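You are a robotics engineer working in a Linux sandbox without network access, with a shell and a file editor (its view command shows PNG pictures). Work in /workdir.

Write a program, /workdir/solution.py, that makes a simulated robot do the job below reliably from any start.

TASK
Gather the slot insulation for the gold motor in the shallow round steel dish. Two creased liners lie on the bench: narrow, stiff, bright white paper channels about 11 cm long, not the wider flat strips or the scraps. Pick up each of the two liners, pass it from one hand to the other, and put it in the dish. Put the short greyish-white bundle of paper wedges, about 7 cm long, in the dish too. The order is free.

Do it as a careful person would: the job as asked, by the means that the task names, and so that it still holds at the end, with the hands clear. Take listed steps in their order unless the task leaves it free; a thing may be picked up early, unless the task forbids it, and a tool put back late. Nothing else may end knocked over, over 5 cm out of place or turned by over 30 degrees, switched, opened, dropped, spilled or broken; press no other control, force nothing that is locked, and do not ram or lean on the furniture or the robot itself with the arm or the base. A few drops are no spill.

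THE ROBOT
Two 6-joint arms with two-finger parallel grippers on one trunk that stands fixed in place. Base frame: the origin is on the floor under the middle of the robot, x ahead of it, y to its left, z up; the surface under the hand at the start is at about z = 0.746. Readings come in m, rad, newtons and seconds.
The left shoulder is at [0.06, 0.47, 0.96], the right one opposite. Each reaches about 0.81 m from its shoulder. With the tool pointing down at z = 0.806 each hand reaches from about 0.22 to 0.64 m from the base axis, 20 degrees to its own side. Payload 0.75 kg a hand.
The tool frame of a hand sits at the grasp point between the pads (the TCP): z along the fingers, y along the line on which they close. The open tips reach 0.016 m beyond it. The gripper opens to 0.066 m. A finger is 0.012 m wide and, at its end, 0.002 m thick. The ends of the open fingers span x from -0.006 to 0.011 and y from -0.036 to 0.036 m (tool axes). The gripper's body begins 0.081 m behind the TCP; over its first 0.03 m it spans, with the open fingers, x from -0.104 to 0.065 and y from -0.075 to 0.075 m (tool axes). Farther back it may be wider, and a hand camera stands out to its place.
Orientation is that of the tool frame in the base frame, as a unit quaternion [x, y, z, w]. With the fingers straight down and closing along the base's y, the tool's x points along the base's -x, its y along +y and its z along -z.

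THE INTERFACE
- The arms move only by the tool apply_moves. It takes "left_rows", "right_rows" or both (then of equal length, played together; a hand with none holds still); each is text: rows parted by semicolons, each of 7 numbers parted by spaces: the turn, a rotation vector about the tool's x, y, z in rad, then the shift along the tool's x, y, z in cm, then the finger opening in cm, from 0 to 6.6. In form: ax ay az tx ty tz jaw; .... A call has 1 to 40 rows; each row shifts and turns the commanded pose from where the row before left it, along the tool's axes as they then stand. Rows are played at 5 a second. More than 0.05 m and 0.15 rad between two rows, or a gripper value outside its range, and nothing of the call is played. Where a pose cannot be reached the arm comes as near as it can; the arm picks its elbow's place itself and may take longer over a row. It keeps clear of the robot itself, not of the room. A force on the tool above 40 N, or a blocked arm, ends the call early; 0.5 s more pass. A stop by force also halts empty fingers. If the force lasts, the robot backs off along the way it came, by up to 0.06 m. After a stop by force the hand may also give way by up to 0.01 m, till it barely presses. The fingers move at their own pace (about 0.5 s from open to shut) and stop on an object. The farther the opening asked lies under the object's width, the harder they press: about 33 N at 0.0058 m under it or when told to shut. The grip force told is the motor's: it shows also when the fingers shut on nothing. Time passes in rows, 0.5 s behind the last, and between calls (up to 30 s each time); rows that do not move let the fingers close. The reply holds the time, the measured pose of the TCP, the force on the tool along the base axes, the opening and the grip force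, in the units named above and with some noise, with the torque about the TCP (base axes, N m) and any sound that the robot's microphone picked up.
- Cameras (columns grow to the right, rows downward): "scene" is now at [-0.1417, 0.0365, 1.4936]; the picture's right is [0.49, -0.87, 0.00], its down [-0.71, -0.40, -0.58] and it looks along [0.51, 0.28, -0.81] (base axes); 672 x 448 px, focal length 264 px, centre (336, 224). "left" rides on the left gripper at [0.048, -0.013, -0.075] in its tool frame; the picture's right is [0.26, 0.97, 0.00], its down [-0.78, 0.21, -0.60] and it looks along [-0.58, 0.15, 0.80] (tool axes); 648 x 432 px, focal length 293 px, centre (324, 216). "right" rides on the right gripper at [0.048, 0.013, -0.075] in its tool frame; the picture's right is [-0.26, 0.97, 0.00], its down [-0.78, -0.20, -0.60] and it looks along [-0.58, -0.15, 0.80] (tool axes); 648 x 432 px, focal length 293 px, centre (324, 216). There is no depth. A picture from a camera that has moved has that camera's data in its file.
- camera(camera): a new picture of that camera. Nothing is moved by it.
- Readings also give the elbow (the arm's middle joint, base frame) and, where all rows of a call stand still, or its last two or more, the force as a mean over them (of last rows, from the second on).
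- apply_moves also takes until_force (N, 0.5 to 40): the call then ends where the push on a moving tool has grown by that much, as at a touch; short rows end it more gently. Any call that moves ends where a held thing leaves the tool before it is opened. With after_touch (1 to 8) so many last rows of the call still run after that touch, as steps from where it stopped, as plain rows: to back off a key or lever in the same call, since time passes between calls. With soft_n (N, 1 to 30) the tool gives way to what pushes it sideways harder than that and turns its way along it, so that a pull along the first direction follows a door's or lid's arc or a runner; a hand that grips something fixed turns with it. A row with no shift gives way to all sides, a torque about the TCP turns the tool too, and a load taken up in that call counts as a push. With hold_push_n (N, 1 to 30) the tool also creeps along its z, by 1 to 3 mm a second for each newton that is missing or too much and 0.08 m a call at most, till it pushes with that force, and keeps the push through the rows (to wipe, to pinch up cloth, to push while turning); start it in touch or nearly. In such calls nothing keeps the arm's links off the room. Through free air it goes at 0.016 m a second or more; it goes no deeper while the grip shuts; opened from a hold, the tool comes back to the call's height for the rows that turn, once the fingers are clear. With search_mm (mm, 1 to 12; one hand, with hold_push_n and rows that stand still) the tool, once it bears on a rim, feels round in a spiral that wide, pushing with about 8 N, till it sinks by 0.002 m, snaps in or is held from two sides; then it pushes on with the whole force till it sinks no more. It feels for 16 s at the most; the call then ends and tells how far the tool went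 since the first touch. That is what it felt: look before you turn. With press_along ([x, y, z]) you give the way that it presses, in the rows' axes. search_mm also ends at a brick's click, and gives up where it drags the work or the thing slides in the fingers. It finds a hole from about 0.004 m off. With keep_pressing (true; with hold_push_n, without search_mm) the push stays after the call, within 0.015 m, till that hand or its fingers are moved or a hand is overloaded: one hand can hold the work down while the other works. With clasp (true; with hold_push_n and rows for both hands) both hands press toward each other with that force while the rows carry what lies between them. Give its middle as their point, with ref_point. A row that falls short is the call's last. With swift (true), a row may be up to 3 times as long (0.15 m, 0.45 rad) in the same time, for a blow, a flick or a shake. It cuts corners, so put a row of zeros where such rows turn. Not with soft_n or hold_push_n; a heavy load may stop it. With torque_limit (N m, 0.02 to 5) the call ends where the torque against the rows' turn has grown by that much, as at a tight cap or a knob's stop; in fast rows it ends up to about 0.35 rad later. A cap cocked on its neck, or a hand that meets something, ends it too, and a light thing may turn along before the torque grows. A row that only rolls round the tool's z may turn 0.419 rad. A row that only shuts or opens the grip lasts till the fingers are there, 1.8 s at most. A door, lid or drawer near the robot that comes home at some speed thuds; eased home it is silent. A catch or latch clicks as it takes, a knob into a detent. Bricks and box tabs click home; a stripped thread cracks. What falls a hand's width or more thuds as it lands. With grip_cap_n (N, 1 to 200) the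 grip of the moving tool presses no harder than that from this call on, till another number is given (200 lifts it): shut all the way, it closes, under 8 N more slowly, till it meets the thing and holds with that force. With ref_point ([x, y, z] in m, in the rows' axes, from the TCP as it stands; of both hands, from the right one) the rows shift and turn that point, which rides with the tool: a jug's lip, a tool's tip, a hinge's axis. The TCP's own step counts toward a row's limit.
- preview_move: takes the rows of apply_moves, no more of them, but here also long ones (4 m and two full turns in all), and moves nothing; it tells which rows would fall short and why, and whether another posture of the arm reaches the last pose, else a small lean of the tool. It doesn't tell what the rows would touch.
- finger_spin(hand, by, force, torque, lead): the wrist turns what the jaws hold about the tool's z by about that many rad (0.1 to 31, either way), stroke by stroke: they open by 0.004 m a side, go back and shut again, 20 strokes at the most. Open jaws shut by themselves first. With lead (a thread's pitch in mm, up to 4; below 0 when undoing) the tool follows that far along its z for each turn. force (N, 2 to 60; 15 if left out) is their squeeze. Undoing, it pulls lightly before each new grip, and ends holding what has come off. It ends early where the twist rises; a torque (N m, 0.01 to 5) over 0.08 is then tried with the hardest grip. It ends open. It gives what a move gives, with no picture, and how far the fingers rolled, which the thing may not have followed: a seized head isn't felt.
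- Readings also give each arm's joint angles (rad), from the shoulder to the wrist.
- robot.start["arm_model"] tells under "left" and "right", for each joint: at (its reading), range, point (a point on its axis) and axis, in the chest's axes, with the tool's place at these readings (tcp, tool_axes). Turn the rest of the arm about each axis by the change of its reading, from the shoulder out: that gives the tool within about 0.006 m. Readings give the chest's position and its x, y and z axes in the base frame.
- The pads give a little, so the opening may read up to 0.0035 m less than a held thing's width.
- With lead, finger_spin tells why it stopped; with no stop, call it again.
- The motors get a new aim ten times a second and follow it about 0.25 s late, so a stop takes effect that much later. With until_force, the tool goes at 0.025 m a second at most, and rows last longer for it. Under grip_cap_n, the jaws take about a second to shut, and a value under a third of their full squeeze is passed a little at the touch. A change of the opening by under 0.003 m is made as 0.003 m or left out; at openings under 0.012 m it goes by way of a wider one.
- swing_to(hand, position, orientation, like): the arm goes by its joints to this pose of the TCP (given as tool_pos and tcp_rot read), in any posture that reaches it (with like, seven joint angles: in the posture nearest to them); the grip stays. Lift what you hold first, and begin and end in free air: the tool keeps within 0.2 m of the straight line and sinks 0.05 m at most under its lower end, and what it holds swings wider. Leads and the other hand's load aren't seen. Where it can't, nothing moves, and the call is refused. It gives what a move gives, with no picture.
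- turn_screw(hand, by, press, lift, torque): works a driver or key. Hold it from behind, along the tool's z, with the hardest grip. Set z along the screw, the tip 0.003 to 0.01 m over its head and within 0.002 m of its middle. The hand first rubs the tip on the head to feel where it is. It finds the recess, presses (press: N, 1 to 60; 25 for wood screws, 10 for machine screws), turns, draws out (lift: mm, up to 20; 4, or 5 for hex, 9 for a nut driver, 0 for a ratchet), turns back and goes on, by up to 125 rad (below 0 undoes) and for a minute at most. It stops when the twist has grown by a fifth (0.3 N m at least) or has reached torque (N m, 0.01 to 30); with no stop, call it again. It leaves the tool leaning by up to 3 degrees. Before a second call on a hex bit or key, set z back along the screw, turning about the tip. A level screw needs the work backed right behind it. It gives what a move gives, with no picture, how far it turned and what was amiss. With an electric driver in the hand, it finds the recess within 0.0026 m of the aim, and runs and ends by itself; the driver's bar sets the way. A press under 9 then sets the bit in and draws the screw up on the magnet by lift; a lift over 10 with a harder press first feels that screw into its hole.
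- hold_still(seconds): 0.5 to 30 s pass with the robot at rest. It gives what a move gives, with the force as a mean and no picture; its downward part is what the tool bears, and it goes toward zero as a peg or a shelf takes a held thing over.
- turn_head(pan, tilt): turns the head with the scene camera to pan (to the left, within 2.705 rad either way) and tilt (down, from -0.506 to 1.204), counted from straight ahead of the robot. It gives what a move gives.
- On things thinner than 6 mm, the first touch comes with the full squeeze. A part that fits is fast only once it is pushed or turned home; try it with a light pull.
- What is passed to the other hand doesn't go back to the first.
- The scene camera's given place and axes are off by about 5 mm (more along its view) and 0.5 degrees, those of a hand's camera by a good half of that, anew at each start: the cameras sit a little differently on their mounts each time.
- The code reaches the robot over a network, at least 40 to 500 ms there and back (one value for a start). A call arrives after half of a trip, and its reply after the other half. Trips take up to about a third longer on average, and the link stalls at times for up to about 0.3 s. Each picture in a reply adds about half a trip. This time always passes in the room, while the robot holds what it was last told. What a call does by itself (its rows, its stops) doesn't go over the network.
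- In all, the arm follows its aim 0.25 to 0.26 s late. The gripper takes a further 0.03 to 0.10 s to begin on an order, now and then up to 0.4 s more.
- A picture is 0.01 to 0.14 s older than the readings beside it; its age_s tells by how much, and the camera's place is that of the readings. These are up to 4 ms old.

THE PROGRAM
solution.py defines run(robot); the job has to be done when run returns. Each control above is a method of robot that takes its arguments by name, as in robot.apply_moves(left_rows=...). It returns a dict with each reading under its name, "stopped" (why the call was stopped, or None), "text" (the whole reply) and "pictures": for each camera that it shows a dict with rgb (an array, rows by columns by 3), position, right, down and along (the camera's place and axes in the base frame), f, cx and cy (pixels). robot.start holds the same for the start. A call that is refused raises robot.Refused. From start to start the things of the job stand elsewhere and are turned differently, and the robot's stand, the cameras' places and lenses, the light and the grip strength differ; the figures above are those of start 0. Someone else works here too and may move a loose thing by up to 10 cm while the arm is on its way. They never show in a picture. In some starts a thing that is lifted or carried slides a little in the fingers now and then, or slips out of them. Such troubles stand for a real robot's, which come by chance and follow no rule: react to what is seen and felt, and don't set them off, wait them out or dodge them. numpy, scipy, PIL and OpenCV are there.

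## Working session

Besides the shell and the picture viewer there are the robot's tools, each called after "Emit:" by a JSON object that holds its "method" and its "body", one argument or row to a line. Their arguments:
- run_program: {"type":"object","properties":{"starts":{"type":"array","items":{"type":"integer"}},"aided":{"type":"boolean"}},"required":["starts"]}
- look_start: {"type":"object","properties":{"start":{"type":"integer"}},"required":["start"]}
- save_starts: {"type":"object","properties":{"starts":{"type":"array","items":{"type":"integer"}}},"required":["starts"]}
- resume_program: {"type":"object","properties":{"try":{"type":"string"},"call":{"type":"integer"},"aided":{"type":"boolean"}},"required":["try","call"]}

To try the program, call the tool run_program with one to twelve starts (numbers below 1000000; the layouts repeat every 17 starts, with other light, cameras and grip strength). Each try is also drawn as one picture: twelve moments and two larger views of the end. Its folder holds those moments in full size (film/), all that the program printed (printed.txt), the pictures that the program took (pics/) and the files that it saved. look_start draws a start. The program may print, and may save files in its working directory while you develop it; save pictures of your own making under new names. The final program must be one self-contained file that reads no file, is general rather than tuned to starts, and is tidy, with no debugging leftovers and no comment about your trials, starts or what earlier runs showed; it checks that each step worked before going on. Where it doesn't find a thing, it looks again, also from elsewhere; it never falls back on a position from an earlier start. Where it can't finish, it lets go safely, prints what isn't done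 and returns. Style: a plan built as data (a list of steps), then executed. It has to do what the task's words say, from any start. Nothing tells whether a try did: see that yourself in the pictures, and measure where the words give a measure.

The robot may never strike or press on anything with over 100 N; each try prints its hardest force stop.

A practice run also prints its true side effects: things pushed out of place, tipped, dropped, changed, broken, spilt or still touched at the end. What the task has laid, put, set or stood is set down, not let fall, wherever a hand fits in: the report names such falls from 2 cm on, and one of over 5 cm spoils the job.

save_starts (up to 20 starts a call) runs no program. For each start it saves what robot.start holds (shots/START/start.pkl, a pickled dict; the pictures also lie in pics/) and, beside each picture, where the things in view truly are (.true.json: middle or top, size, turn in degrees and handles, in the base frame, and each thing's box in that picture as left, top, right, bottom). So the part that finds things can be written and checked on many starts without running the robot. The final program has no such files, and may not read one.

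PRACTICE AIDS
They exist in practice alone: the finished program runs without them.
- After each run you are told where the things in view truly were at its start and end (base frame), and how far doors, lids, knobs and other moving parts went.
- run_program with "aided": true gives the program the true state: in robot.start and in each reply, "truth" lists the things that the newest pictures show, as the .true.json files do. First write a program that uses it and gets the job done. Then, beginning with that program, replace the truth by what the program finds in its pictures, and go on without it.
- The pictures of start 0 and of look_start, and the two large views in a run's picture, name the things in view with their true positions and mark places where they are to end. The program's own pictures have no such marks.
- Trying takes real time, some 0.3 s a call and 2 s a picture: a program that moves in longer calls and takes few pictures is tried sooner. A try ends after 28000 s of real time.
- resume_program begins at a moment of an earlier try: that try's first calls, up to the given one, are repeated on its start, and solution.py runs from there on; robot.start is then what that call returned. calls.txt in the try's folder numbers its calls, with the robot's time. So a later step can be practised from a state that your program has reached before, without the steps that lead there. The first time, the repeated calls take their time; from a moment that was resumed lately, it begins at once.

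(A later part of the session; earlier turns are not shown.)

```bash
cd /workdir && cat src/70_steps* && cat src/80_plan*
```

```text
# ---------------------------------------------------------------- finding the things

def head_view(scene, pan, tilt):
    scene.link.call("turn_head", pan=pan, tilt=tilt)
    return View(scene.link.picture("scene"))


def views_of_bench(scene):
    """Views from ever more places: the head's, also to each side past that arm, then the hands'."""
    yield head_view(scene, 0.0, 0.95)
    yield from (arm.view() for arm in scene.arms if arm.load)
    side = scene.link.robot.start["head pan, tilt"][0] if scene.dish is None else scene.middle[1]
    arms = sorted(scene.arms, key=lambda arm: -arm.outward * side)
    for arm in arms:
        arm.home = arm.aside
        go_home(scene, arm)
        yield head_view(scene, 0.75 * arm.outward, 0.8)
    for arm, turn in product(arms, (np.pi, 1.5, -1.5)):
        if not arm.load:
            x, y = scene.middle - arm.chain.shoulder[:2]
            travel(scene, arm, pose(arm.chain.shoulder, (0, 0, np.arctan2(y, x))) @ lying((0.4, 0, 0.04), turn))
            view = arm.view()
            go_home(scene, arm)
            yield view


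def count_near(place, others):
    return sum(gap(place, other)[0] < 0.035 for other in others)


def assign(scene, shape, places):
    """Gives the places seen to the things of a shape that are sought, each as near as can be to where it was."""
    def strayed(thing, place):
        return 0.0 if thing.pose is None else gap(thing.pose, place)[0]

    taken = [thing.pose for thing in scene.loose() if thing.found]
    pairs = [(0.02 * rank + strayed(thing, place), place, thing)
             for rank, place in enumerate(places) if count_near(place, scene.tried) < MOST_TRIES
             for thing in scene.loose() if thing.shape is shape and strayed(thing, place) < MOST_STRAY]
    for _, place, thing in sorted(pairs, key=itemgetter(0)):
        if not thing.found and not count_near(place, taken):
            thing.pose, thing.found = place, True
            scene.bench_points.append(carry(place, shape.points))
            taken.append(place)


def survey(scene):
    """Finds the dish, the can and whatever is still to be gathered.

    A liner on the robot's plate stays known while a hand is still to try for it.
    What left a hand over the dish, and isn't beside it, is in it.
    """
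    loaded, dish = any(arm.load for arm in scene.arms), None
    for thing in scene.loose():
        thing.found = thing.on_ledge and count_near(thing.pose, scene.tried) < MOST_TRIES
    for index, view in enumerate(views_of_bench(scene)):
        patches = pale_patches(view, scene.bench)
        dish = dish_among(patches, view, scene.bench, scene.dish) if dish is None else dish
        if dish is None:
            continue
        scene.dish = lying(dish[:3, 3], 0)
        scene.bench_points.append(dish[:3, 3])
        can = None if loaded or view.arm else find_can(view, scene.bench, dish)
        scene.can = scene.can if can is None else can
        for shape in LINER, BUNDLE:
            assign(scene, shape, bars_among(patches, view, shape, dish))
        for thing in scene.loose():
            if not thing.found and thing.pose is not None and gap(thing.pose, dish)[0] < DISH.rim_radius:
                thing.pose, thing.in_dish = pose((0, 0, -thing.shape.half[2])), True
        note("survey", index, "dish", scene.dish[:3, 3] * 1e3, "can", scene.can is not None and scene.can * 1e3, *[t.pose[:2, 3] * 1e3 if t.found else None for t in scene.loose()])  #DEV
        if loaded or all(thing.found for thing in scene.loose()) and (scene.can is not None or index >= 2):
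            return
    if dish is None:
        raise Setback("the dish was not found")


# ---------------------------------------------------------------- the steps

def travel(scene, arm, target):
    scene.goals.append((arm, target))
    arm.follow(scene.path(arm, target))
    note("travel", arm.side, "arch", scene.arch, "off", (arm.tool - target)[:3, 3] * 1e3, np.degrees(arm.posture))  #DEV


def go_home(scene, arm):
    if not arm.load:
        arm.opening = FULL_OPENING
    if gap(arm.tool, arm.home)[0] > 0.03:
        travel(scene, arm, arm.home)
        arm.swing(arm.home)


def get_ready(scene):
    """Takes both arms out of the head's view, and measures how their cameras sit."""
    for arm in scene.arms:
        arm.view(scene.link.robot.start["pictures"][arm.side])
        arm.swing(arm.home)
        arm.view()


def aim(track, relative):
    """The reading at which the true tool stands at `relative` on a tracked thing."""
    return track.pose @ relative @ inv(track.skew)


def reached(arm, track):
    """Where the true tool stands on a tracked thing."""
    return inv(track.pose) @ arm.tool @ track.skew


def look(arm, track):
    """Adds a view to a track, and insists that the thing is where it was."""
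    reach, swing = LATER_SEARCH if track.matches else FIRST_SEARCH
    view = arm.view()
    if arm.load:
        view.hide(carry(inv(arm.load.grip), arm.load.shape.points), 8)
    seen = track.add(view, reach, swing * (track.shape is not DISH))
    if not seen or track.shape is LINER_BACK and track.support < MID_AIR_SUPPORT:
        raise Setback(f"the {track.shape.name} is not where the {arm.side} hand looked for it")


def take_hold(arm, thing, grip):
    """Notes how the shut fingers hold a thing: they have centred it and squared it to themselves."""
    note("closed", arm.side, arm.width * 1e3, arm.link.readings[f"{arm.side}_grip_force"])  #DEV
    if not arm.holds(thing.shape):
        raise Setback(f"the {arm.side} hand missed the {thing.shape.name}")
    along, _, depth = carry(grip, FINGER_TIP)
    lean = np.arctan2(-grip[2, 0], grip[2, 2])
    thing.grip = shifted(pinch(along * np.sign(grip[1, 1]), 0, lean), (0, 0, depth))
    arm.load, arm.setbacks_in_hold = thing, 0


def check_hold(arm):
    if not arm.holds(arm.load.shape):
        raise Setback(f"the {arm.load.shape.name} has left the {arm.side} hand")


def look_at_load(arm):
    """Sees how a liner lies in the fingers by now, as it may have slid. The bundle has room to spare."""
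    check_hold(arm)
    thing = arm.load
    if thing.shape is LINER:
        view = arm.view()
        view.anchor = np.eye(4)
        shape = LINER_BACK if thing.passed_to is arm else LINER
        track = Track(shape, inv(thing.grip), (0.008, 0.0003, 0.003), (0.04, 0.08, 0.02), skew_doubt=0.003)
        if track.add(view, 0.012) and track.support > SURE_SUPPORT:
            thing.grip = inv(track.pose)


def first_look(arm, thing):
    """Begins to follow a thing that lies free. A liner may turn out to stand on its edge, or to have fallen flat."""
    view, tracks = arm.view(), []
    for shape in [thing.shape] + [LINER_ON_EDGE] * (thing.shape is LINER):
        track = Track(shape, thing.pose, (0.02, 0.02, 0.012), (0.03, 0.025, 0.1))
        if all(other.support < CLEAR_SUPPORT for other in tracks) and track.add(view, *FIRST_SEARCH):
            tracks += [track] * int(shape is thing.shape or track.support > SURE_SUPPORT)
    best = max(tracks, key=lambda track: track.support, default=None)
    thought, thing.on_edge = thing.on_edge, bool(best) and best.shape is LINER_ON_EDGE
    if not best:
        raise Setback(f"the {thing.shape.name} is not where the {arm.side} hand looked for it")
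    if thing.on_edge != thought:
        raise Setback(f"the liner {'stands on its edge' if thing.on_edge else 'lies flat after all'}")
    return best


def hover(scene, arm, thing, grip, opening):
    """Brings a hand close over a thing that lies free. Gives the thing's track in that hand's camera."""
    scene.tried.append(thing.pose)
    travel(scene, arm, thing.pose @ grip @ FAR_LOOK)
    track = first_look(arm, thing)
    if thing.shape is BUNDLE and track.overrun() > 0.3:
        scene.tried += [thing.pose] * MOST_TRIES
        thing.pose, thing.found = None, False
        raise Setback(f"this is too long to be the {BUNDLE.name}")
    arm.opening = opening
    arm.settle(aim(track, grip @ NEAR_LOOK), tolerance=0.006)
    look(arm, track)
    thing.pose = track.pose
    return track


def go_down(arm, track, grip):
    """Lowers the fingers to a pose on a tracked thing, and anew if they have come down off it.

    Once they are down, only open fingers leave a good view of it.
    """
    height = track.shape.half[2]
    down = pose((0, 0, -overhang(track.shape, grip, arm.opening))) @ grip
    for _ in range(3):
        arm.settle(raised(aim(track, down), 0.03), tolerance=0.006)
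        arm.sink(aim(track, down), 2 * height + 0.006)
        look(arm, track)
        arm.lower(aim(track, down))
        if arm.opening:
            look(arm, track)
        note("touch", (reached(arm, track) - down)[:3, 3] * 1e3, "grip", np.degrees(turn_between(np.eye(4), grip)))  #DEV
        if (np.abs(reached(arm, track) - down)[:3, 3] < (0.005, 0.4 * PICK_ROOM, height)).all():
            return


def draw_nearer(scene, arm, thing):
    """Puts the finger tips down behind a liner that lies too far out to be pinched, and slides it nearer."""
    grip = required(grip_to_rake(scene, arm, thing), "draw the liner nearer")
    go_down(arm, hover(scene, arm, thing, grip, opening=0.0), grip)
    arm.line(shifted(arm.tool, rake_pull(arm, thing)), pace=0.004)
    arm.view()  #DEV
    arm.line(raised(arm.tool, LIFT))
    go_home(scene, arm)


def lay_flat(scene, arm, thing):
    """Puts the shut fingers down beside a liner that stands on its edge, and opens them to nudge it over."""
    grip = required(grip_to_nudge(scene, arm, thing), "lay the liner flat")
    track = hover(scene, arm, thing, grip, FULL_OPENING)
    arm.sink(aim(track, grip), 0.02)
    look(arm, track)
    arm.grip(0.0)
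    arm.lower(aim(track, grip))
    arm.grip(2 * NUDGE_BESIDE)
    thing.on_edge = False
    scene.tried.pop()
    arm.view()  #DEV
    arm.line(raised(arm.tool, LIFT))
    go_home(scene, arm)


def pick_up(scene, arm, thing, destination):
    """Homes in on a thing, goes down around it, grips, draws it clear of the robot's plate and lifts.

    Canted fingers get lower on a liner once they are nearly shut.
    """
    shape, what = thing.shape, f"pick up the {thing.shape.name}"
    grip = required(grip_to_pick(scene, arm, thing, destination), what)
    track = hover(scene, arm, thing, grip, opening=2 * shape.half[1] + PICK_ROOM)
    grip = required(grip_to_pick(scene, arm, thing, destination, grip, track.skew), what)
    go_down(arm, track, grip)
    if thing.on_ledge:
        arm.settle(raised(aim(track, grip), TIP_CLEARANCE), FREE_TOLERANCE, tries=7)
    elif shape is LINER:
        scene.bench = track.pose[2, 3] - shape.half[2]
        if overhang(shape, grip, arm.opening) > TOOL_PLAY:
            arm.grip(2 * shape.half[1] + SNUG_ROOM)
            arm.lower(aim(track, grip))
    note("set", (reached(arm, track) - grip)[:3, 3] * 1e3)  #DEV
    arm.grip(0.0)
    for _ in range(5):
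        if arm.width > 2 * shape.half[1] + 0.002:
            arm.play([raised(arm.command, 0.002)] * 4)
    take_hold(arm, thing, reached(arm, track))
    scene.tried.pop()
    under_plate = PLATE_FRONT + PLATE_ROOM - carry(track.pose, shape.points)[:, 0].min()
    if under_plate > 0 and not thing.on_ledge:
        arm.line(shifted(arm.tool, (under_plate, 0, 0.005)), pace=0.008)
    arm.line(raised(arm.tool, LIFT), pace=0.015)
    check_hold(arm)


def check_offer(giver):
    """A liner that has rolled in the fingers reads narrower and may spring out at a touch; that hold is given up."""
    check_hold(giver)
    if giver.width < FIRM_WIDTH and giver.setbacks_in_hold < TRIES_IN_HOLD:
        giver.setbacks_in_hold = TRIES_IN_HOLD - 1
        raise Setback(f"the liner has rolled in the {giver.side} hand")


def face_offer(scene, taker, offered, grip):
    """Brings a hand before a liner that is held out, and begins to follow it; anew if it shows only in part."""
    travel(scene, taker, offered @ grip @ TAKER_LOOK)
    for _ in range(2):
        track = Track(LINER_BACK, offered, (0.02, 0.02, 0.02), (0.07, 0.07, 0.07))
        look(taker, track)
        if track.support > CLEAR_SUPPORT:
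            break
        taker.line(aim(track, grip @ TAKER_LOOK))
    return track


def hand_over(scene, taker, thing):
    """The giver holds a liner out; the taker homes in on its middle and grips; the giver lets go."""
    giver = scene.other(taker)
    grip = required(grip_to_take(scene, taker, thing), "take the liner over")
    place = required(place_to_meet(scene, giver, thing, grip), "hand the liner over")
    note("meet", place[:3, 3] * 1e3, np.degrees(heading(place)), "lean", np.degrees(np.arcsin(-grip[2, 0])))  #DEV
    travel(scene, giver, place @ thing.grip)
    check_offer(giver)
    track = face_offer(scene, taker, giver.tool @ inv(thing.grip) @ OVERTURN, grip)
    taker.opening = 2 * LINER.half[1] + TAKE_ROOM
    for stage, tolerance in (NEAR_LOOK, 0.005), (np.eye(4), 0.002):
        taker.settle(aim(track, grip @ stage), tolerance)
        look(taker, track)
    taker.settle(aim(track, grip), FREE_TOLERANCE, tries=7)
    check_offer(giver)
    note("take", (inv(aim(track, grip)) @ taker.tool)[:3, 3] * 1e3, np.degrees(turn_between(aim(track, grip), taker.tool)))  #DEV
    taker.grip(0.0)
    take_hold(taker, thing, reached(taker, track))
    giver.load, thing.passed_to = None, taker
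    giver.grip(2 * LINER.half[1] + TAKE_ROOM)
    giver.line(giver.tool @ BACK_OFF)
    go_home(scene, giver)
    check_hold(taker)


def release(scene, arm, aslant=False):
    """Opens just enough to let the load go, and takes the hand away: aslant, it brushes a rolled liner flat."""
    arm.load = None
    arm.grip(arm.width + RELEASE_ROOM)
    if aslant:
        ways = [raised(arm.tool @ pose((0, side * BRUSH_ASIDE, 0)), 2 * LINER_ON_EDGE.half[2]) for side in (-1, 1)]
        arm.line(min(ways, key=lambda tool: scene.risk(arm, tool, arm.opening)), pace=0.003)
    arm.line(raised(arm.tool, LIFT), pace=0.012)
    arm.view()  #DEV
    go_home(scene, arm)


def home_in(arm, track, place):
    """Brings the load down to a place on a tracked thing, or till the hand touches. Tells where it got to."""
    thing = arm.load
    look(arm, track)
    look_at_load(arm)
    arm.settle(raised(aim(track, place @ thing.grip), 0.07), tolerance=0.005)
    for height in 0.035, 0.018:
        look(arm, track)
        arm.sink(aim(track, place @ thing.grip), height)
    arm.lower(aim(track, place @ thing.grip))
    check_hold(arm)
    note("placed", (reached(arm, track) @ inv(thing.grip))[:3, 3] * 1e3, "wanted", place[:3, 3] * 1e3, np.degrees(arm.posture))  #DEV
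    return (reached(arm, track) @ inv(thing.grip))[:3, 3]


def put_in_dish(scene, arm, thing):
    """Homes in on the dish by the hand's camera, lowers the thing till the hand touches, and lets go."""
    shape = thing.shape
    place = required(place_in_dish(scene, arm, thing), f"put the {shape.name} in the dish")
    travel(scene, arm, vantage(scene, arm, scene.dish @ place @ thing.grip, DISH_LOOK))
    track = Track(DISH, scene.dish, (0.02, 0.02, 0.012), (0.02, 0.02, 0.001))
    middle = home_in(arm, track, place)
    scene.dish = lying(track.pose[:3, 3], 0)
    if norm(middle - place[:3, 3]) > 0.018:
        raise Setback(f"the {shape.name} did not get down into the dish")
    resting = carry(place, shape.points)[:, 2].max() - shape.half[2]
    thing.pose, thing.in_dish = pose((*place[:2, 3], resting), (0, 0, heading(place))), True
    release(scene, arm)


def lay_on_bench(scene, arm, thing, picker):
    """Lays a held thing back on the bench, within the reach of the hand that is to pick it up."""
    place = required(place_on_bench(scene, arm, thing, picker), f"lay the {thing.shape.name} down")
    note("lay", place[:3, 3] * 1e3, np.degrees(heading(place)))  #DEV
    travel(scene, arm, raised(place @ thing.grip, LIFT))
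    arm.sink(place @ thing.grip, 0.03)
    arm.lower(raised(place @ thing.grip, -0.03))
    thing.pose = place
    release(scene, arm, aslant=arm.width < FIRM_WIDTH)


def lay_on_ledge(scene, arm, thing):
    """Lays a liner on the robot's plate, for when no part of the bench is within both hands' reach."""
    place = required(place_on_ledge(scene, arm, thing), f"lay the {thing.shape.name} down")
    travel(scene, arm, raised(place @ thing.grip, LIFT))
    edge = lying((PLATE_FRONT, 0, PLATE_TOP), 0)
    x, _, z = home_in(arm, Track(LEDGE, edge, (0.015, 0.001, 0.005), (0.005, 0.005, 0.02)), inv(edge) @ place)
    if x > -0.7 * LEDGE_INSET or z < -0.012:
        raise Setback("the liner did not get onto the robot's plate")
    thing.pose = place
    release(scene, arm)


def confirm(scene):
    """Looks over the bench once more: what lies close beside the dish has not been gathered after all."""
    view = next(views_of_bench(scene))
    patches = pale_patches(view, scene.bench)
    dish = dish_among(patches, view, scene.bench, scene.dish)
    dish = scene.dish if dish is None else dish
    for shape in LINER, BUNDLE:
        gathered = [thing for thing in scene.things if thing.shape is shape]
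        for place in bars_among(patches, view, shape, dish) if all(thing.in_dish for thing in gathered) else ():
            if gap(place, dish)[0] < MOST_STRAY:
                gathered[-1].pose, gathered[-1].in_dish = place, False
                raise Setback(f"a {shape.name} lies beside the dish")


def back_off(scene, arm):
    """Takes a hand straight away from its work, opening it first if it is empty."""
    if not arm.load:
        arm.grip(max(arm.opening, arm.width + RELEASE_ROOM))
    if arm.tool[2, 2] < -0.5:
        ground = PLATE_TOP if arm.tool[0, 3] < PLATE_FRONT + 0.06 else scene.bench
        arm.play([raised(arm.command, height) for height in np.arange(0, ground + LIFT - arm.tool[2, 3], 0.015)])
    elif not arm.load:
        arm.line(arm.tool @ BACK_OFF)
    arm.swing(arm.command)


def fold_in(scene, arm):
    """Bends a stretched elbow, where there is room, in as many brisk moves as it takes."""
    for _ in range(MOST_TRIES):
        folded = arm.chain.place(arm.posture + (EASY_BEND - arm.posture[2]) * FOLDING_JOINTS)[0]
        if arm.posture[2] > STRETCHED_BEND or scene.risk(arm, folded, arm.width) == np.inf:
            return
        with suppress(Setback):
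            arm.swing(folded)


def withdraw(scene):
    """After a setback: notes what has been dropped, frees empty hands and takes them out of the way."""
    scene.link.call("hold_still", seconds=1.0)
    for arm in scene.arms:
        arm.setbacks_in_hold += 1
        if arm.load and not arm.holds(arm.load.shape):
            arm.load.pose, arm.load = lying((*arm.tool[:2, 3], scene.bench), 0), None
    for arm in sorted(scene.arms, key=lambda arm: bool(arm.load)):
        with suppress(Setback):
            back_off(scene, arm)
        fold_in(scene, arm)
        if not arm.load:
            go_home(scene, arm)


# ---------------------------------------------------------------- the plan

class Step(NamedTuple):
    action: Callable
    arguments: tuple = ()


# For each action that moves a thing: what chooses its pose, and which of the thing's poses that is.
CHOOSERS = {
    draw_nearer: (place_nearer, "pose"),
    lay_flat: (grip_to_nudge, "grip"),
    pick_up: (grip_to_pick, "grip"),
    hand_over: (grip_to_take, "grip"),
    put_in_dish: (place_in_dish, "pose"),
    lay_on_bench: (place_on_bench, "pose"),
    lay_on_ledge: (place_on_ledge, "pose"),
}


def ways_to_fetch(scene, arm, thing, destination):
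    """Each way to get a thing into a hand: straight, or after it has been laid or drawn within reach."""
    helper, straight = scene.other(arm), [Step(pick_up, (arm, thing, destination))]
    by_bench = [Step(pick_up, (helper, thing, None)), Step(lay_on_bench, (helper, thing, arm))]
    by_ledge = [Step(pick_up, (helper, thing, place_on_ledge)), Step(lay_on_ledge, (helper, thing))]
    yield 0.0, straight
    yield 2 * DETOUR_COST, [Step(draw_nearer, (arm, thing))] + straight
    if not thing.passed_to:
        yield DETOUR_COST, by_bench + straight
        yield 3 * DETOUR_COST, by_ledge + straight
        yield 3.5 * DETOUR_COST, [Step(draw_nearer, (helper, thing))] + by_ledge + straight


def ways_to_gather(scene, thing):
    """Each way to get a thing into the dish, with what its detours cost. A liner is never passed back."""
    for arm in [thing.passed_to] if thing.passed_to else scene.arms:
        put = Step(put_in_dish, (arm, thing))
        if thing.shape is BUNDLE or thing.passed_to:
            for cost, steps in ways_to_fetch(scene, arm, thing, place_in_dish):
                yield cost / 2, steps + [put]
        if thing.shape is LINER:
            for cost, steps in ways_to_fetch(scene, scene.other(arm), thing, None):
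                yield cost + 2 * DETOUR_COST * bool(thing.passed_to), steps + [Step(hand_over, (arm, thing)), put]


def best_way(scene, thing):
    """The cheapest way for a thing from where it is now, found by following it from choice to choice.

    There is none for a hold that keeps leading to setbacks, so that the thing is laid down and taken anew.
    """
    def foresee(steps):
        before, total = (thing.pose, thing.grip), 0.0
        for action, arguments in steps[:-1] or steps:
            chooser, outcome = CHOOSERS[action]
            cost, chosen = chooser(scene, *arguments)
            total += cost
            if chosen is None:
                break
            setattr(thing, outcome, chosen)
        thing.pose, thing.grip = before
        return total

    holder, ways = scene.holder(thing), ways_to_gather(scene, thing)
    if holder and holder.setbacks_in_hold == TRIES_IN_HOLD:
        return Choice()
    if thing.on_edge:
        ways = [(0.0, [Step(lay_flat, (arm, thing))]) for arm in scene.arms]
    elif holder:
        ways = [(cost, rest) for cost, (first, *rest) in ways if first.action is pick_up and holder in first.arguments]
    return cheapest(ways, foresee)


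def laying_down(scene):
    """The steps that empty the hands safely."""
    return [Step(lay_on_bench, (arm, arm.load, arm)) if place_on_bench(scene, arm, arm.load, arm).cost < np.inf
            else Step(lay_on_ledge, (arm, arm.load)) for arm in scene.arms if arm.load]


def make_plan(scene):
    """The steps for all that can be done now: what is in a hand or on the plate first, the bundle last.

    What is drawn nearer, laid flat, or laid down for want of a way on has to be found anew, so the plan ends there.
    """
    remaining, plan = copy(scene), []
    while pending := [thing for thing in remaining.things if thing.found and not thing.in_dish]:
        ways = {thing: best_way(remaining, thing) for thing in pending}
        first = min(pending, key=lambda thing: (not scene.holder(thing), ways[thing].option is None,
                                                not thing.on_ledge, thing.shape is BUNDLE, ways[thing].cost))
        note("plan", scene.things.index(first), ways[first].cost)  #DEV
        if scene.holder(first) and not ways[first].option:
            return laying_down(scene)
        plan += ways[first].option or []
        remaining.things = [thing for thing in remaining.things if thing is not first]
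    return next((plan[:index + 1] for index, step in enumerate(plan) if step.action in (draw_nearer, lay_flat)), plan)


def execute(scene, plan):
    """Carries out a plan up to its first setback; tells whether it got through."""
    for step in plan:
        note(f"{scene.link.readings['time_s']:.0f}s", step.action.__name__, *[getattr(a, "side", None) or scene.things.index(a) for a in step.arguments[:2]])  #DEV
        scene.goals = []
        try:
            step.action(scene, *step.arguments)
        except Setback as setback:
            print(f"Setback in {step.action.__name__}: {setback}")
            note("SETBACK", setback)  #DEV
            scene.shunned += scene.goals
            return False
    return True


def report(scene):
    undone = [f"a {thing.shape.name} is not in the dish" for thing in scene.things if not thing.in_dish]
    undone += ["a liner was not passed over" for thing in scene.things if thing.shape is LINER and not thing.passed_to]
    print(f"Not done: {'; '.join(undone)}." if undone else "Both liners and the wedge bundle are in the dish.")


def run(robot):
    scene = Scene(robot)
    smooth, idle_rounds = execute(scene, [Step(get_ready)]), 0
    for _ in range(MOST_PLANS):
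        smooth = execute(scene, [Step(withdraw)] * (not smooth) + [Step(survey)])
        if smooth:
            plan = make_plan(scene)
            idle_rounds = 0 if plan else idle_rounds + 1
            smooth = execute(scene, plan + [Step(confirm)])
        if idle_rounds == 2 or smooth and all(thing.in_dish for thing in scene.things):
            break
    if not smooth:
        execute(scene, [Step(withdraw)])
        execute(scene, laying_down(scene))
    report(scene)
```

```bash
cd /workdir && cat src/00_head* src/20_arm* && cat dev/x_edge.py && cat dev/final.sh dev/draw.py
```

```text
"""Gathers two creased slot liners and a bundle of wedges in the steel dish.

The head camera finds the things. Every grasp, hand-over and set-down is then steered by fitting
the thing's outline in the pictures of the hand that acts, since the arms' readings are only rough.
"""
import re
from contextlib import suppress
from copy import copy, deepcopy
from dataclasses import dataclass
from functools import cache
from itertools import product
from operator import itemgetter
from typing import Callable, NamedTuple

import cv2
import numpy as np
from numpy.linalg import inv, norm
from scipy.ndimage import map_coordinates, maximum_filter1d
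from scipy.optimize import least_squares
from scipy.spatial.distance import cdist
from scipy.spatial.transform import Rotation

# Lengths are in m, angles in rad and forces in N.

# The interface's limits, the gripper, and the plate that carries both arms, with the room to keep from it.
ROW_SHIFT, ROW_TURN, CALL_ROWS = 0.048, 0.145, 40
FULL_OPENING, GRIP_FORCE = 0.066, 16
FINGER_TIP = np.array([0.0025, 0.0, 0.016])
PLATE_FRONT, PLATE_SIDE, PLATE_TOP = 0.1755, 0.58, 0.833
PLATE_GUARD, PLATE_ROOM = 0.008, 0.02

# The soft joints: how far each trails its command, the least move that counts, and how fast each may go.
FRICTION_LEAD = np.array([0.003, 0.004, 0.005, 0.004, 0.004, 0.004])
USUAL_SAG = np.array([0.0, 0.028, 0.007, 0.0, 0.0, 0.0])
MOST_LEAD = np.array([0.012, 0.085, 0.04, 0.025, 0.03, 0.025])
JOINT_SLACK = np.array([0.001, 0.001, 0.0015, 0.004, 0.003, 0.006])
JOINT_PACE = np.array([0.05, 0.05, 0.07, 0.1, 0.09, 0.09])
TOOL_PLAY = 0.001

# The elbow: when it is nearly straight, the joints' friction reads as a force that can stop a move.
LEAST_BEND, STRETCHED_BEND, EASY_BEND = 0.25, 0.58, 0.9
FOLDING_JOINTS = np.array([0, -0.7, 1, 0, -0.3, 0])

# Feeling for a surface.
TOUCH_STEP, TOUCH_FORCE, HARD_TOUCH, USUAL_DRAG, MOST_LAG = 0.003, 3.5, 9.0, 5.5, 0.03

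# Where the hands wait, how they arch over the bench, and the room that they keep on the way.
HOME_OFFSET, ASIDE_YAW = (0.27, 0.0, 0.12), 0.8
LIFTING_JOINTS = np.array([(0, 1, 0, 0, 0, 0), (0, 1, 0, 0, -1, 0)])
LIFT, TRAVEL_ROOM, CLUTTER_HEIGHT, CAN_DOUBT, LIGHT_ALLOWANCE = 0.1, 0.04, 0.03, 0.012, 0.008

# Searching: the bench's height till it is measured, and how far from the dish or its last place a thing may be.
ROUGH_BENCH, WORK_RADIUS, MOST_STRAY = 0.75, 0.3, 0.2
HEAD_VIEW_DOUBT, HAND_VIEW_DOUBT = 0.008, 0.05

# The pictures: the least rise over two pixels at an edge, and the shares of an outline that have to show.
EDGE_RISE = 8
LEAST_SUPPORT, MID_AIR_SUPPORT, SURE_SUPPORT, CLEAR_SUPPORT = 0.55, 0.65, 0.72, 0.85

# How far an outline may be shifted and turned to find a thing, at first and once it has been seen.
FIRST_SEARCH, LATER_SEARCH = (0.055, 0.2), (0.012, 0.04)

# Planning: what detours, repeated poses and a stretched arm cost, and how often to try.
DETOUR_COST, RETRY_COST, STRETCH_COST = 7.0, 1.0, 25.0
MOST_PLANS, MOST_TRIES, TRIES_IN_HOLD = 16, 4, 3


class Setback(Exception):
    """A step did not work out; the plan has to be made anew."""


# ---------------------------------------------------------------- the arms

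class Link:
    """The robot together with its newest readings."""

    def __init__(self, robot):
        self.robot = robot
        self.readings = dict(robot.start)

    def call(self, name, **arguments):
        try:
            reply = getattr(self.robot, name)(**arguments)
        except self.robot.Refused as refusal:
            raise Setback(f"{name} was refused: {refusal}") from refusal
        self.readings.update(reply)
        return reply

    def picture(self, camera):
        return self.call("camera", camera=camera)["pictures"][camera]


class Chain:
    """Kinematics of an arm. A posture is: yaw, upper arm's pitch, elbow's bend, roll, pitch, roll."""

    def __init__(self, start, side):
        model = start["arm_model"][side]
        chest = frame(start["chest position"], np.array(start["chest axes"]).T)
        points = carry(chest, model["point"])
        tool = chest @ frame(model["tcp"], np.array(model["tool_axes"]).T)
        self.shoulder = points[1]
        self.upper = norm(points[3] - points[1])
        self.fore = norm(points[5] - points[3])
        self.flange = pose((norm(tool[:3, 3] - points[5]), 0, 0), (0, np.pi / 2, 0))
        moving = [0, 1, 3, 4, 5, 6]
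        at = np.array(model["at"])[moving]
        offsets = (self.postures(tool)[int(at[4] < 0)] - at) * (0, 1, 1, 0, 0, 0)
        self.low, self.high = np.array(model["range"])[moving].T + offsets
        self.low[2] = LEAST_BEND

    def place(self, posture):
        """The tool's pose, the elbow and the wrist in a posture."""
        yaw, pitch, bend, twist, nod, roll = posture
        elbow = pose(self.shoulder, (0, 0, yaw)) @ pose(turn=(0, pitch, 0)) @ pose((self.upper, 0, 0), (0, bend, 0))
        wrist = elbow @ pose((self.fore, 0, 0), (twist, 0, 0))
        tool = wrist @ pose(turn=(0, nod, 0)) @ pose(turn=(roll, 0, 0)) @ self.flange
        return tool, elbow[:3, 3], wrist[:3, 3]

    def reaches(self, tool):
        """Whether the arm is long enough for a pose."""
        return norm(tool[:3, 3] - tool[:3, 2] * self.flange[0, 3] - self.shoulder) < self.upper + self.fore

    def postures(self, tool):
        """Both elbow-up postures that come nearest to a pose, whatever the joints' ranges."""
        wrist = tool @ inv(self.flange)
        x, y, z = wrist[:3, 3] - self.shoulder
        cosine = (x * x + y * y + z * z - self.upper ** 2 - self.fore ** 2) / (2 * self.upper * self.fore)
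        cosine = np.clip(cosine, -1, 1)
        yaw, bend = np.arctan2(y, x), np.arccos(cosine)
        pitch = np.arctan2(-z, np.hypot(x, y)) - np.arctan2(self.fore * np.sin(bend), self.upper + self.fore * cosine)
        m = (pose(turn=(0, 0, yaw)) @ pose(turn=(0, pitch + bend, 0))).T @ wrist
        nod = np.arccos(np.clip(m[0, 0], -1, 1))
        return [np.array([yaw, pitch, bend, np.arctan2(s * m[1, 0], -s * m[2, 0]), s * nod,
                          np.arctan2(s * m[0, 1], s * m[0, 2])]) for s in (1, -1)]

    @staticmethod
    def levers(posture):
        """How strongly the arm's weight bears on each joint, compared with a middling posture."""
        upper, fore = np.cos(posture[1]), np.cos(posture[1] + posture[2])
        return np.array([1, max(0.85 * upper + 0.65 * fore, 0.3), max(1.2 * fore, 0.5), 1, 1, 1])

    def spare(self, posture):
        """How far the nearest joint is from the end of its range."""
        return min((posture - self.low).min(), (self.high - posture).min())

    def solve(self, tool, near=None, spare=0.0):
        """The posture for a pose, with the forearm twisted least from `near`; None if out of reach."""
        if not self.reaches(tool):
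            return None
        twist = 0.0 if near is None else near[3]
        best = min(self.postures(tool), key=lambda posture: abs(posture[3] - twist))
        return best if self.spare(best) >= spare else None


class Arm:
    """Moves one arm. Each joint trails its command by friction, so the command leads by as much."""

    def __init__(self, link, side):
        self.link, self.side = link, side
        self.chain = Chain(link.robot.start, side)
        self.command = self.tool
        self.opening = FULL_OPENING
        self.sag = {1: np.zeros(6), -1: -USUAL_SAG}
        self.mount = inv(self.tool) @ camera_pose(link.robot.start["pictures"][side])
        self.mount_error, self.mount_support = np.zeros(3), 0.3
        self.outward = np.sign(self.chain.shoulder[1])
        self.ahead, self.aside = (pose(self.chain.shoulder, (0, 0, self.outward * yaw)) @ lying(HOME_OFFSET, np.pi)
                                  for yaw in (0, ASIDE_YAW))
        self.home = self.ahead
        self.drags = [USUAL_DRAG] * 2
        self.load, self.setbacks_in_hold = None, 0

    @property
    def tool(self):
        readings = self.link.readings
        return pose(readings[f"{self.side}_tool_pos"], Rotation.from_quat(readings[f"{self.side}_tcp_rot"]).as_rotvec())

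    @property
    def width(self):
        return self.link.readings[f"{self.side}_grip_width"]

    @property
    def lift(self):
        return self.link.readings[f"{self.side}_ft_force"][2]

    @property
    def posture(self):
        return self.posture_at(self.tool)

    def posture_at(self, tool):
        """The posture for a pose close by, with the wrist bent the way it is now."""
        return self.chain.postures(tool)[int(self.link.readings[f"{self.side}_joint angles"][5] < 0)]

    def play(self, poses, **options):
        """Sends the commanded pose through these poses, one row each where a row allows it."""
        rows, ends, last = [], [], self.command
        for target in poses:
            distance, angle = gap(last, target)
            count, first = int(max(distance / ROW_SHIFT, angle / ROW_TURN)) + 1, last
            for index in range(1, count + 1):
                end = blend(first, target, index / count)
                numbers = [*turn_between(last, end), *(inv(last) @ end)[:3, 3] * 100, self.opening * 100]
                rows.append(" ".join(f"{number:.6f}" for number in numbers))
                ends.append(end)
                last = end
        for first in range(0, len(rows), CALL_ROWS):
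            part = slice(first, first + CALL_ROWS)
            reply = self.link.call("apply_moves", **{f"{self.side}_rows": "; ".join(rows[part])}, **options)
            cut_short = re.search(r"out of reach.*?row (\d+)", reply["text"])
            self.command = ends[part][int(cut_short[1]) - 1 if cut_short else -1]
            distance, angle = gap(self.tool, ends[part][-1])
            if reply["stopped"] or distance > 0.07 or angle > 0.2:
                self.command = self.tool
                raise Setback(reply["stopped"] or f"the {self.side} arm fell short")

    def follow(self, postures):
        """Goes through these postures and learns how far each joint trailed."""
        begin = self.posture
        lead = np.clip(self.posture_at(self.command) - begin, -MOST_LEAD, MOST_LEAD)
        anchor, way, poses = begin, np.zeros(6), []
        for posture in postures:
            moves = np.abs(posture - anchor) > JOINT_SLACK
            way = np.where(moves, np.sign(posture - anchor), way)
            anchor = np.where(moves, posture, anchor)
            sag = np.where(way > 0, self.sag[1], self.sag[-1]) * self.chain.levers(posture)
            lead = np.where(way == 0, lead, way * FRICTION_LEAD + sag)
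            poses.append(self.chain.place(posture + lead)[0])
        self.play(poses + poses[-1:])
        reached = self.posture
        short = postures[-1] - reached
        telling = (np.abs(lead + short) < MOST_LEAD) & ((np.abs(reached - begin) > 2 * JOINT_SLACK) | (way * short > 0))
        for sign, sag in self.sag.items():
            sag += 0.7 * short / self.chain.levers(reached) * (telling & (way == sign))

    def line(self, target, pace=0.025):
        """Moves the tool straight to a pose, by about `pace` metres a row."""
        begin, postures = self.tool, [self.posture]
        distance, angle = gap(begin, target)
        for share in eased(int(max(distance / pace, angle / 0.08)) + 2):
            postures.append(self.chain.solve(blend(begin, target, share), postures[-1], spare=-0.1))
            if postures[-1] is None:
                raise Setback(f"the {self.side} hand does not reach that far")
        self.follow(postures[1:])

    def settle(self, target, tolerance, tries=4):
        """Moves to a pose till the readings show it there, within one tolerance or one for each of the tool's axes."""
        for _ in range(tries):
            if norm((inv(target) @ self.tool)[:3, 3] / tolerance) > 1:
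                self.line(target, pace=0.012)

    def swing(self, target):
        """Goes to a pose given outright, after which the commanded pose is known exactly."""
        reply = self.link.call("swing_to", hand=self.side, position=target[:3, 3].tolist(),
                               orientation=Rotation.from_matrix(target[:3, :3]).as_quat().tolist())
        self.command = self.tool if reply["stopped"] else target
        if reply["stopped"]:
            raise Setback(reply["stopped"])

    def sink(self, target, height):
        """Goes down to `height` over a pose. No joint turns away from that pose, as reversing is inexact."""
        begin = self.posture
        stop, goal = (self.posture_at(raised(target, over)) for over in (height, 0))
        stop = stop.clip(np.minimum(begin, goal), np.maximum(begin, goal))
        stop += (goal - stop) * (1 - height / max(self.chain.place(stop)[0][2, 3] - target[2, 3], height))
        rows = int(gap(self.tool, raised(target, height))[0] / 0.012) + 2
        self.follow([begin + share * (stop - begin) for share in eased(rows)])

    def lower(self, target):
        """Sinks in small steps to a pose, or till the hand stops following and feels more than friction.

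        Where the arm is stiff, the last step presses hard and is taken back.
        """
        lag, free_sag = 0.0, deepcopy(self.sag)
        while (height := self.tool[2, 3] - target[2, 3]) > 0.001 and lag < MOST_LAG:
            step = min(height, TOUCH_STEP)
            self.sink(raised(target, -TOUCH_STEP), height - step + TOUCH_STEP)
            sunk = height + target[2, 3] - self.tool[2, 3]
            if sunk > 0.7 * step:
                self.drags, lag, free_sag = self.drags[-8:] + [self.lift], 0.0, deepcopy(self.sag)
            elif self.lift > np.median(self.drags) + TOUCH_FORCE:
                break
            else:
                lag += step
        self.sag = free_sag
        if self.lift > np.median(self.drags) + HARD_TOUCH:
            self.play([raised(self.command, TOUCH_STEP)])
        note("lower", (self.tool - target)[:3, 3] * 1e3, "lag", lag * 1e3, "Fz", self.lift, np.median(self.drags))  #DEV

    def grip(self, opening):
        self.opening = min(opening, FULL_OPENING)
        self.play([self.command] * 2, grip_cap_n=GRIP_FORCE)

    def holds(self, shape):
        """Whether the fingers press on something as wide as this shape, however it has rolled between them."""
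        pressing = self.opening == 0 and self.link.readings[f"{self.side}_grip_force"] > 1
        return pressing and 2 * shape.half[2] - 0.002 < self.width < 2 * shape.half[1] + 0.004

    def view(self, picture=None):
        """A view from the hand's camera, whose mount is measured as soon as a picture allows."""
        picture = picture or self.link.picture(self.side)
        if self.mount_support < 0.8 and self.opening == FULL_OPENING:
            error, support = measure_mount(View(picture, self), self)
            note("mount", self.side, error * 1e3, support)  #DEV
            if support > self.mount_support:
                self.mount_error, self.mount_support = error, support
        return View(picture, self)




_hand_over = hand_over; _stood = []
def hand_over(scene, taker, thing):
    if thing in _stood: return _hand_over(scene, taker, thing)
    _stood.append(thing)
    giver = scene.other(taker)
    grip = required(grip_to_take(scene, taker, thing), "take the liner over")
    place = required(place_to_meet(scene, giver, thing, grip), "hand the liner over")
    place = place.copy(); place[2, 3] = scene.bench + 0.15; place[0, 3] = max(place[0, 3], 0.34); place[1, 3] = 0.02 * taker.outward
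    travel(scene, giver, place @ thing.grip)
    track = face_offer(scene, taker, giver.tool @ inv(thing.grip) @ OVERTURN, grip)
    seen = track.pose
    up = lying(seen[:3, 3], heading(seen))
    grips = [end @ pinch(s * 0.005, 0.004, 0) for end, s in ((SAME_WAY, 1), (HALF_TURN, -1))]
    g = min(grips, key=lambda g: scene.risk(taker, up @ g, 0.066))
    old = thing.pose
    taker.line(raised(taker.tool, 0.08))
    travel(scene, taker, up @ g @ FAR_LOOK)
    t = Track(LINER_ON_EDGE, up, (0.02,) * 3, (0.07,) * 3)
    try:
        look(taker, t); taker.opening = 0.04
        taker.settle(aim(t, g @ NEAR_LOOK), 0.005); look(taker, t)
    except Setback:
        taker.opening = 0.05
    taker.settle(aim(t, g), 0.002)
    taker.grip(0.016); taker.grip(0); print('width', taker.width)
    if not 0.004 < taker.width < 0.009:
        taker.grip(0.05); taker.line(raised(taker.tool, .1)); raise Setback('hook missed')
    giver.load = None; giver.grip(0.037); giver.line(giver.tool @ BACK_OFF); go_home(scene, giver)
    taker.load = thing; thing.grip = g
    global FIRM_WIDTH
    keep = FIRM_WIDTH
    if len(_stood) == 1: FIRM_WIDTH = 0
    try: lay_on_bench(scene, taker, thing, taker)
    finally: FIRM_WIDTH = keep
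    raise Setback('stood on its edge')
hand_over.__name__ = 'hand_over'
CHOOSERS[hand_over] = CHOOSERS[_hand_over]
#!/bin/bash
cd /workdir; cat src/*.py | grep -v '#DEV' | python3 -c "import sys; print(sys.stdin.read().rstrip())" > solution.py; python3 -m py_compile solution.py
import random,glob,sys
used={int(d.split('start')[-1]) for d in glob.glob('/workdir/runs/*_start*')}|{int(d.split('/')[-1]) for d in glob.glob('/workdir/shots/*') if d.split('/')[-1].isdigit()}
r=random.SystemRandom(); lay=list(range(17)); r.shuffle(lay); lay+=r.sample(range(17),7); out=[]
for l in lay:
    while (s:=17*r.randrange(1200,58000)+l) in used: pass
    out.append(s)
print(out[:12]); print(out[12:])
```

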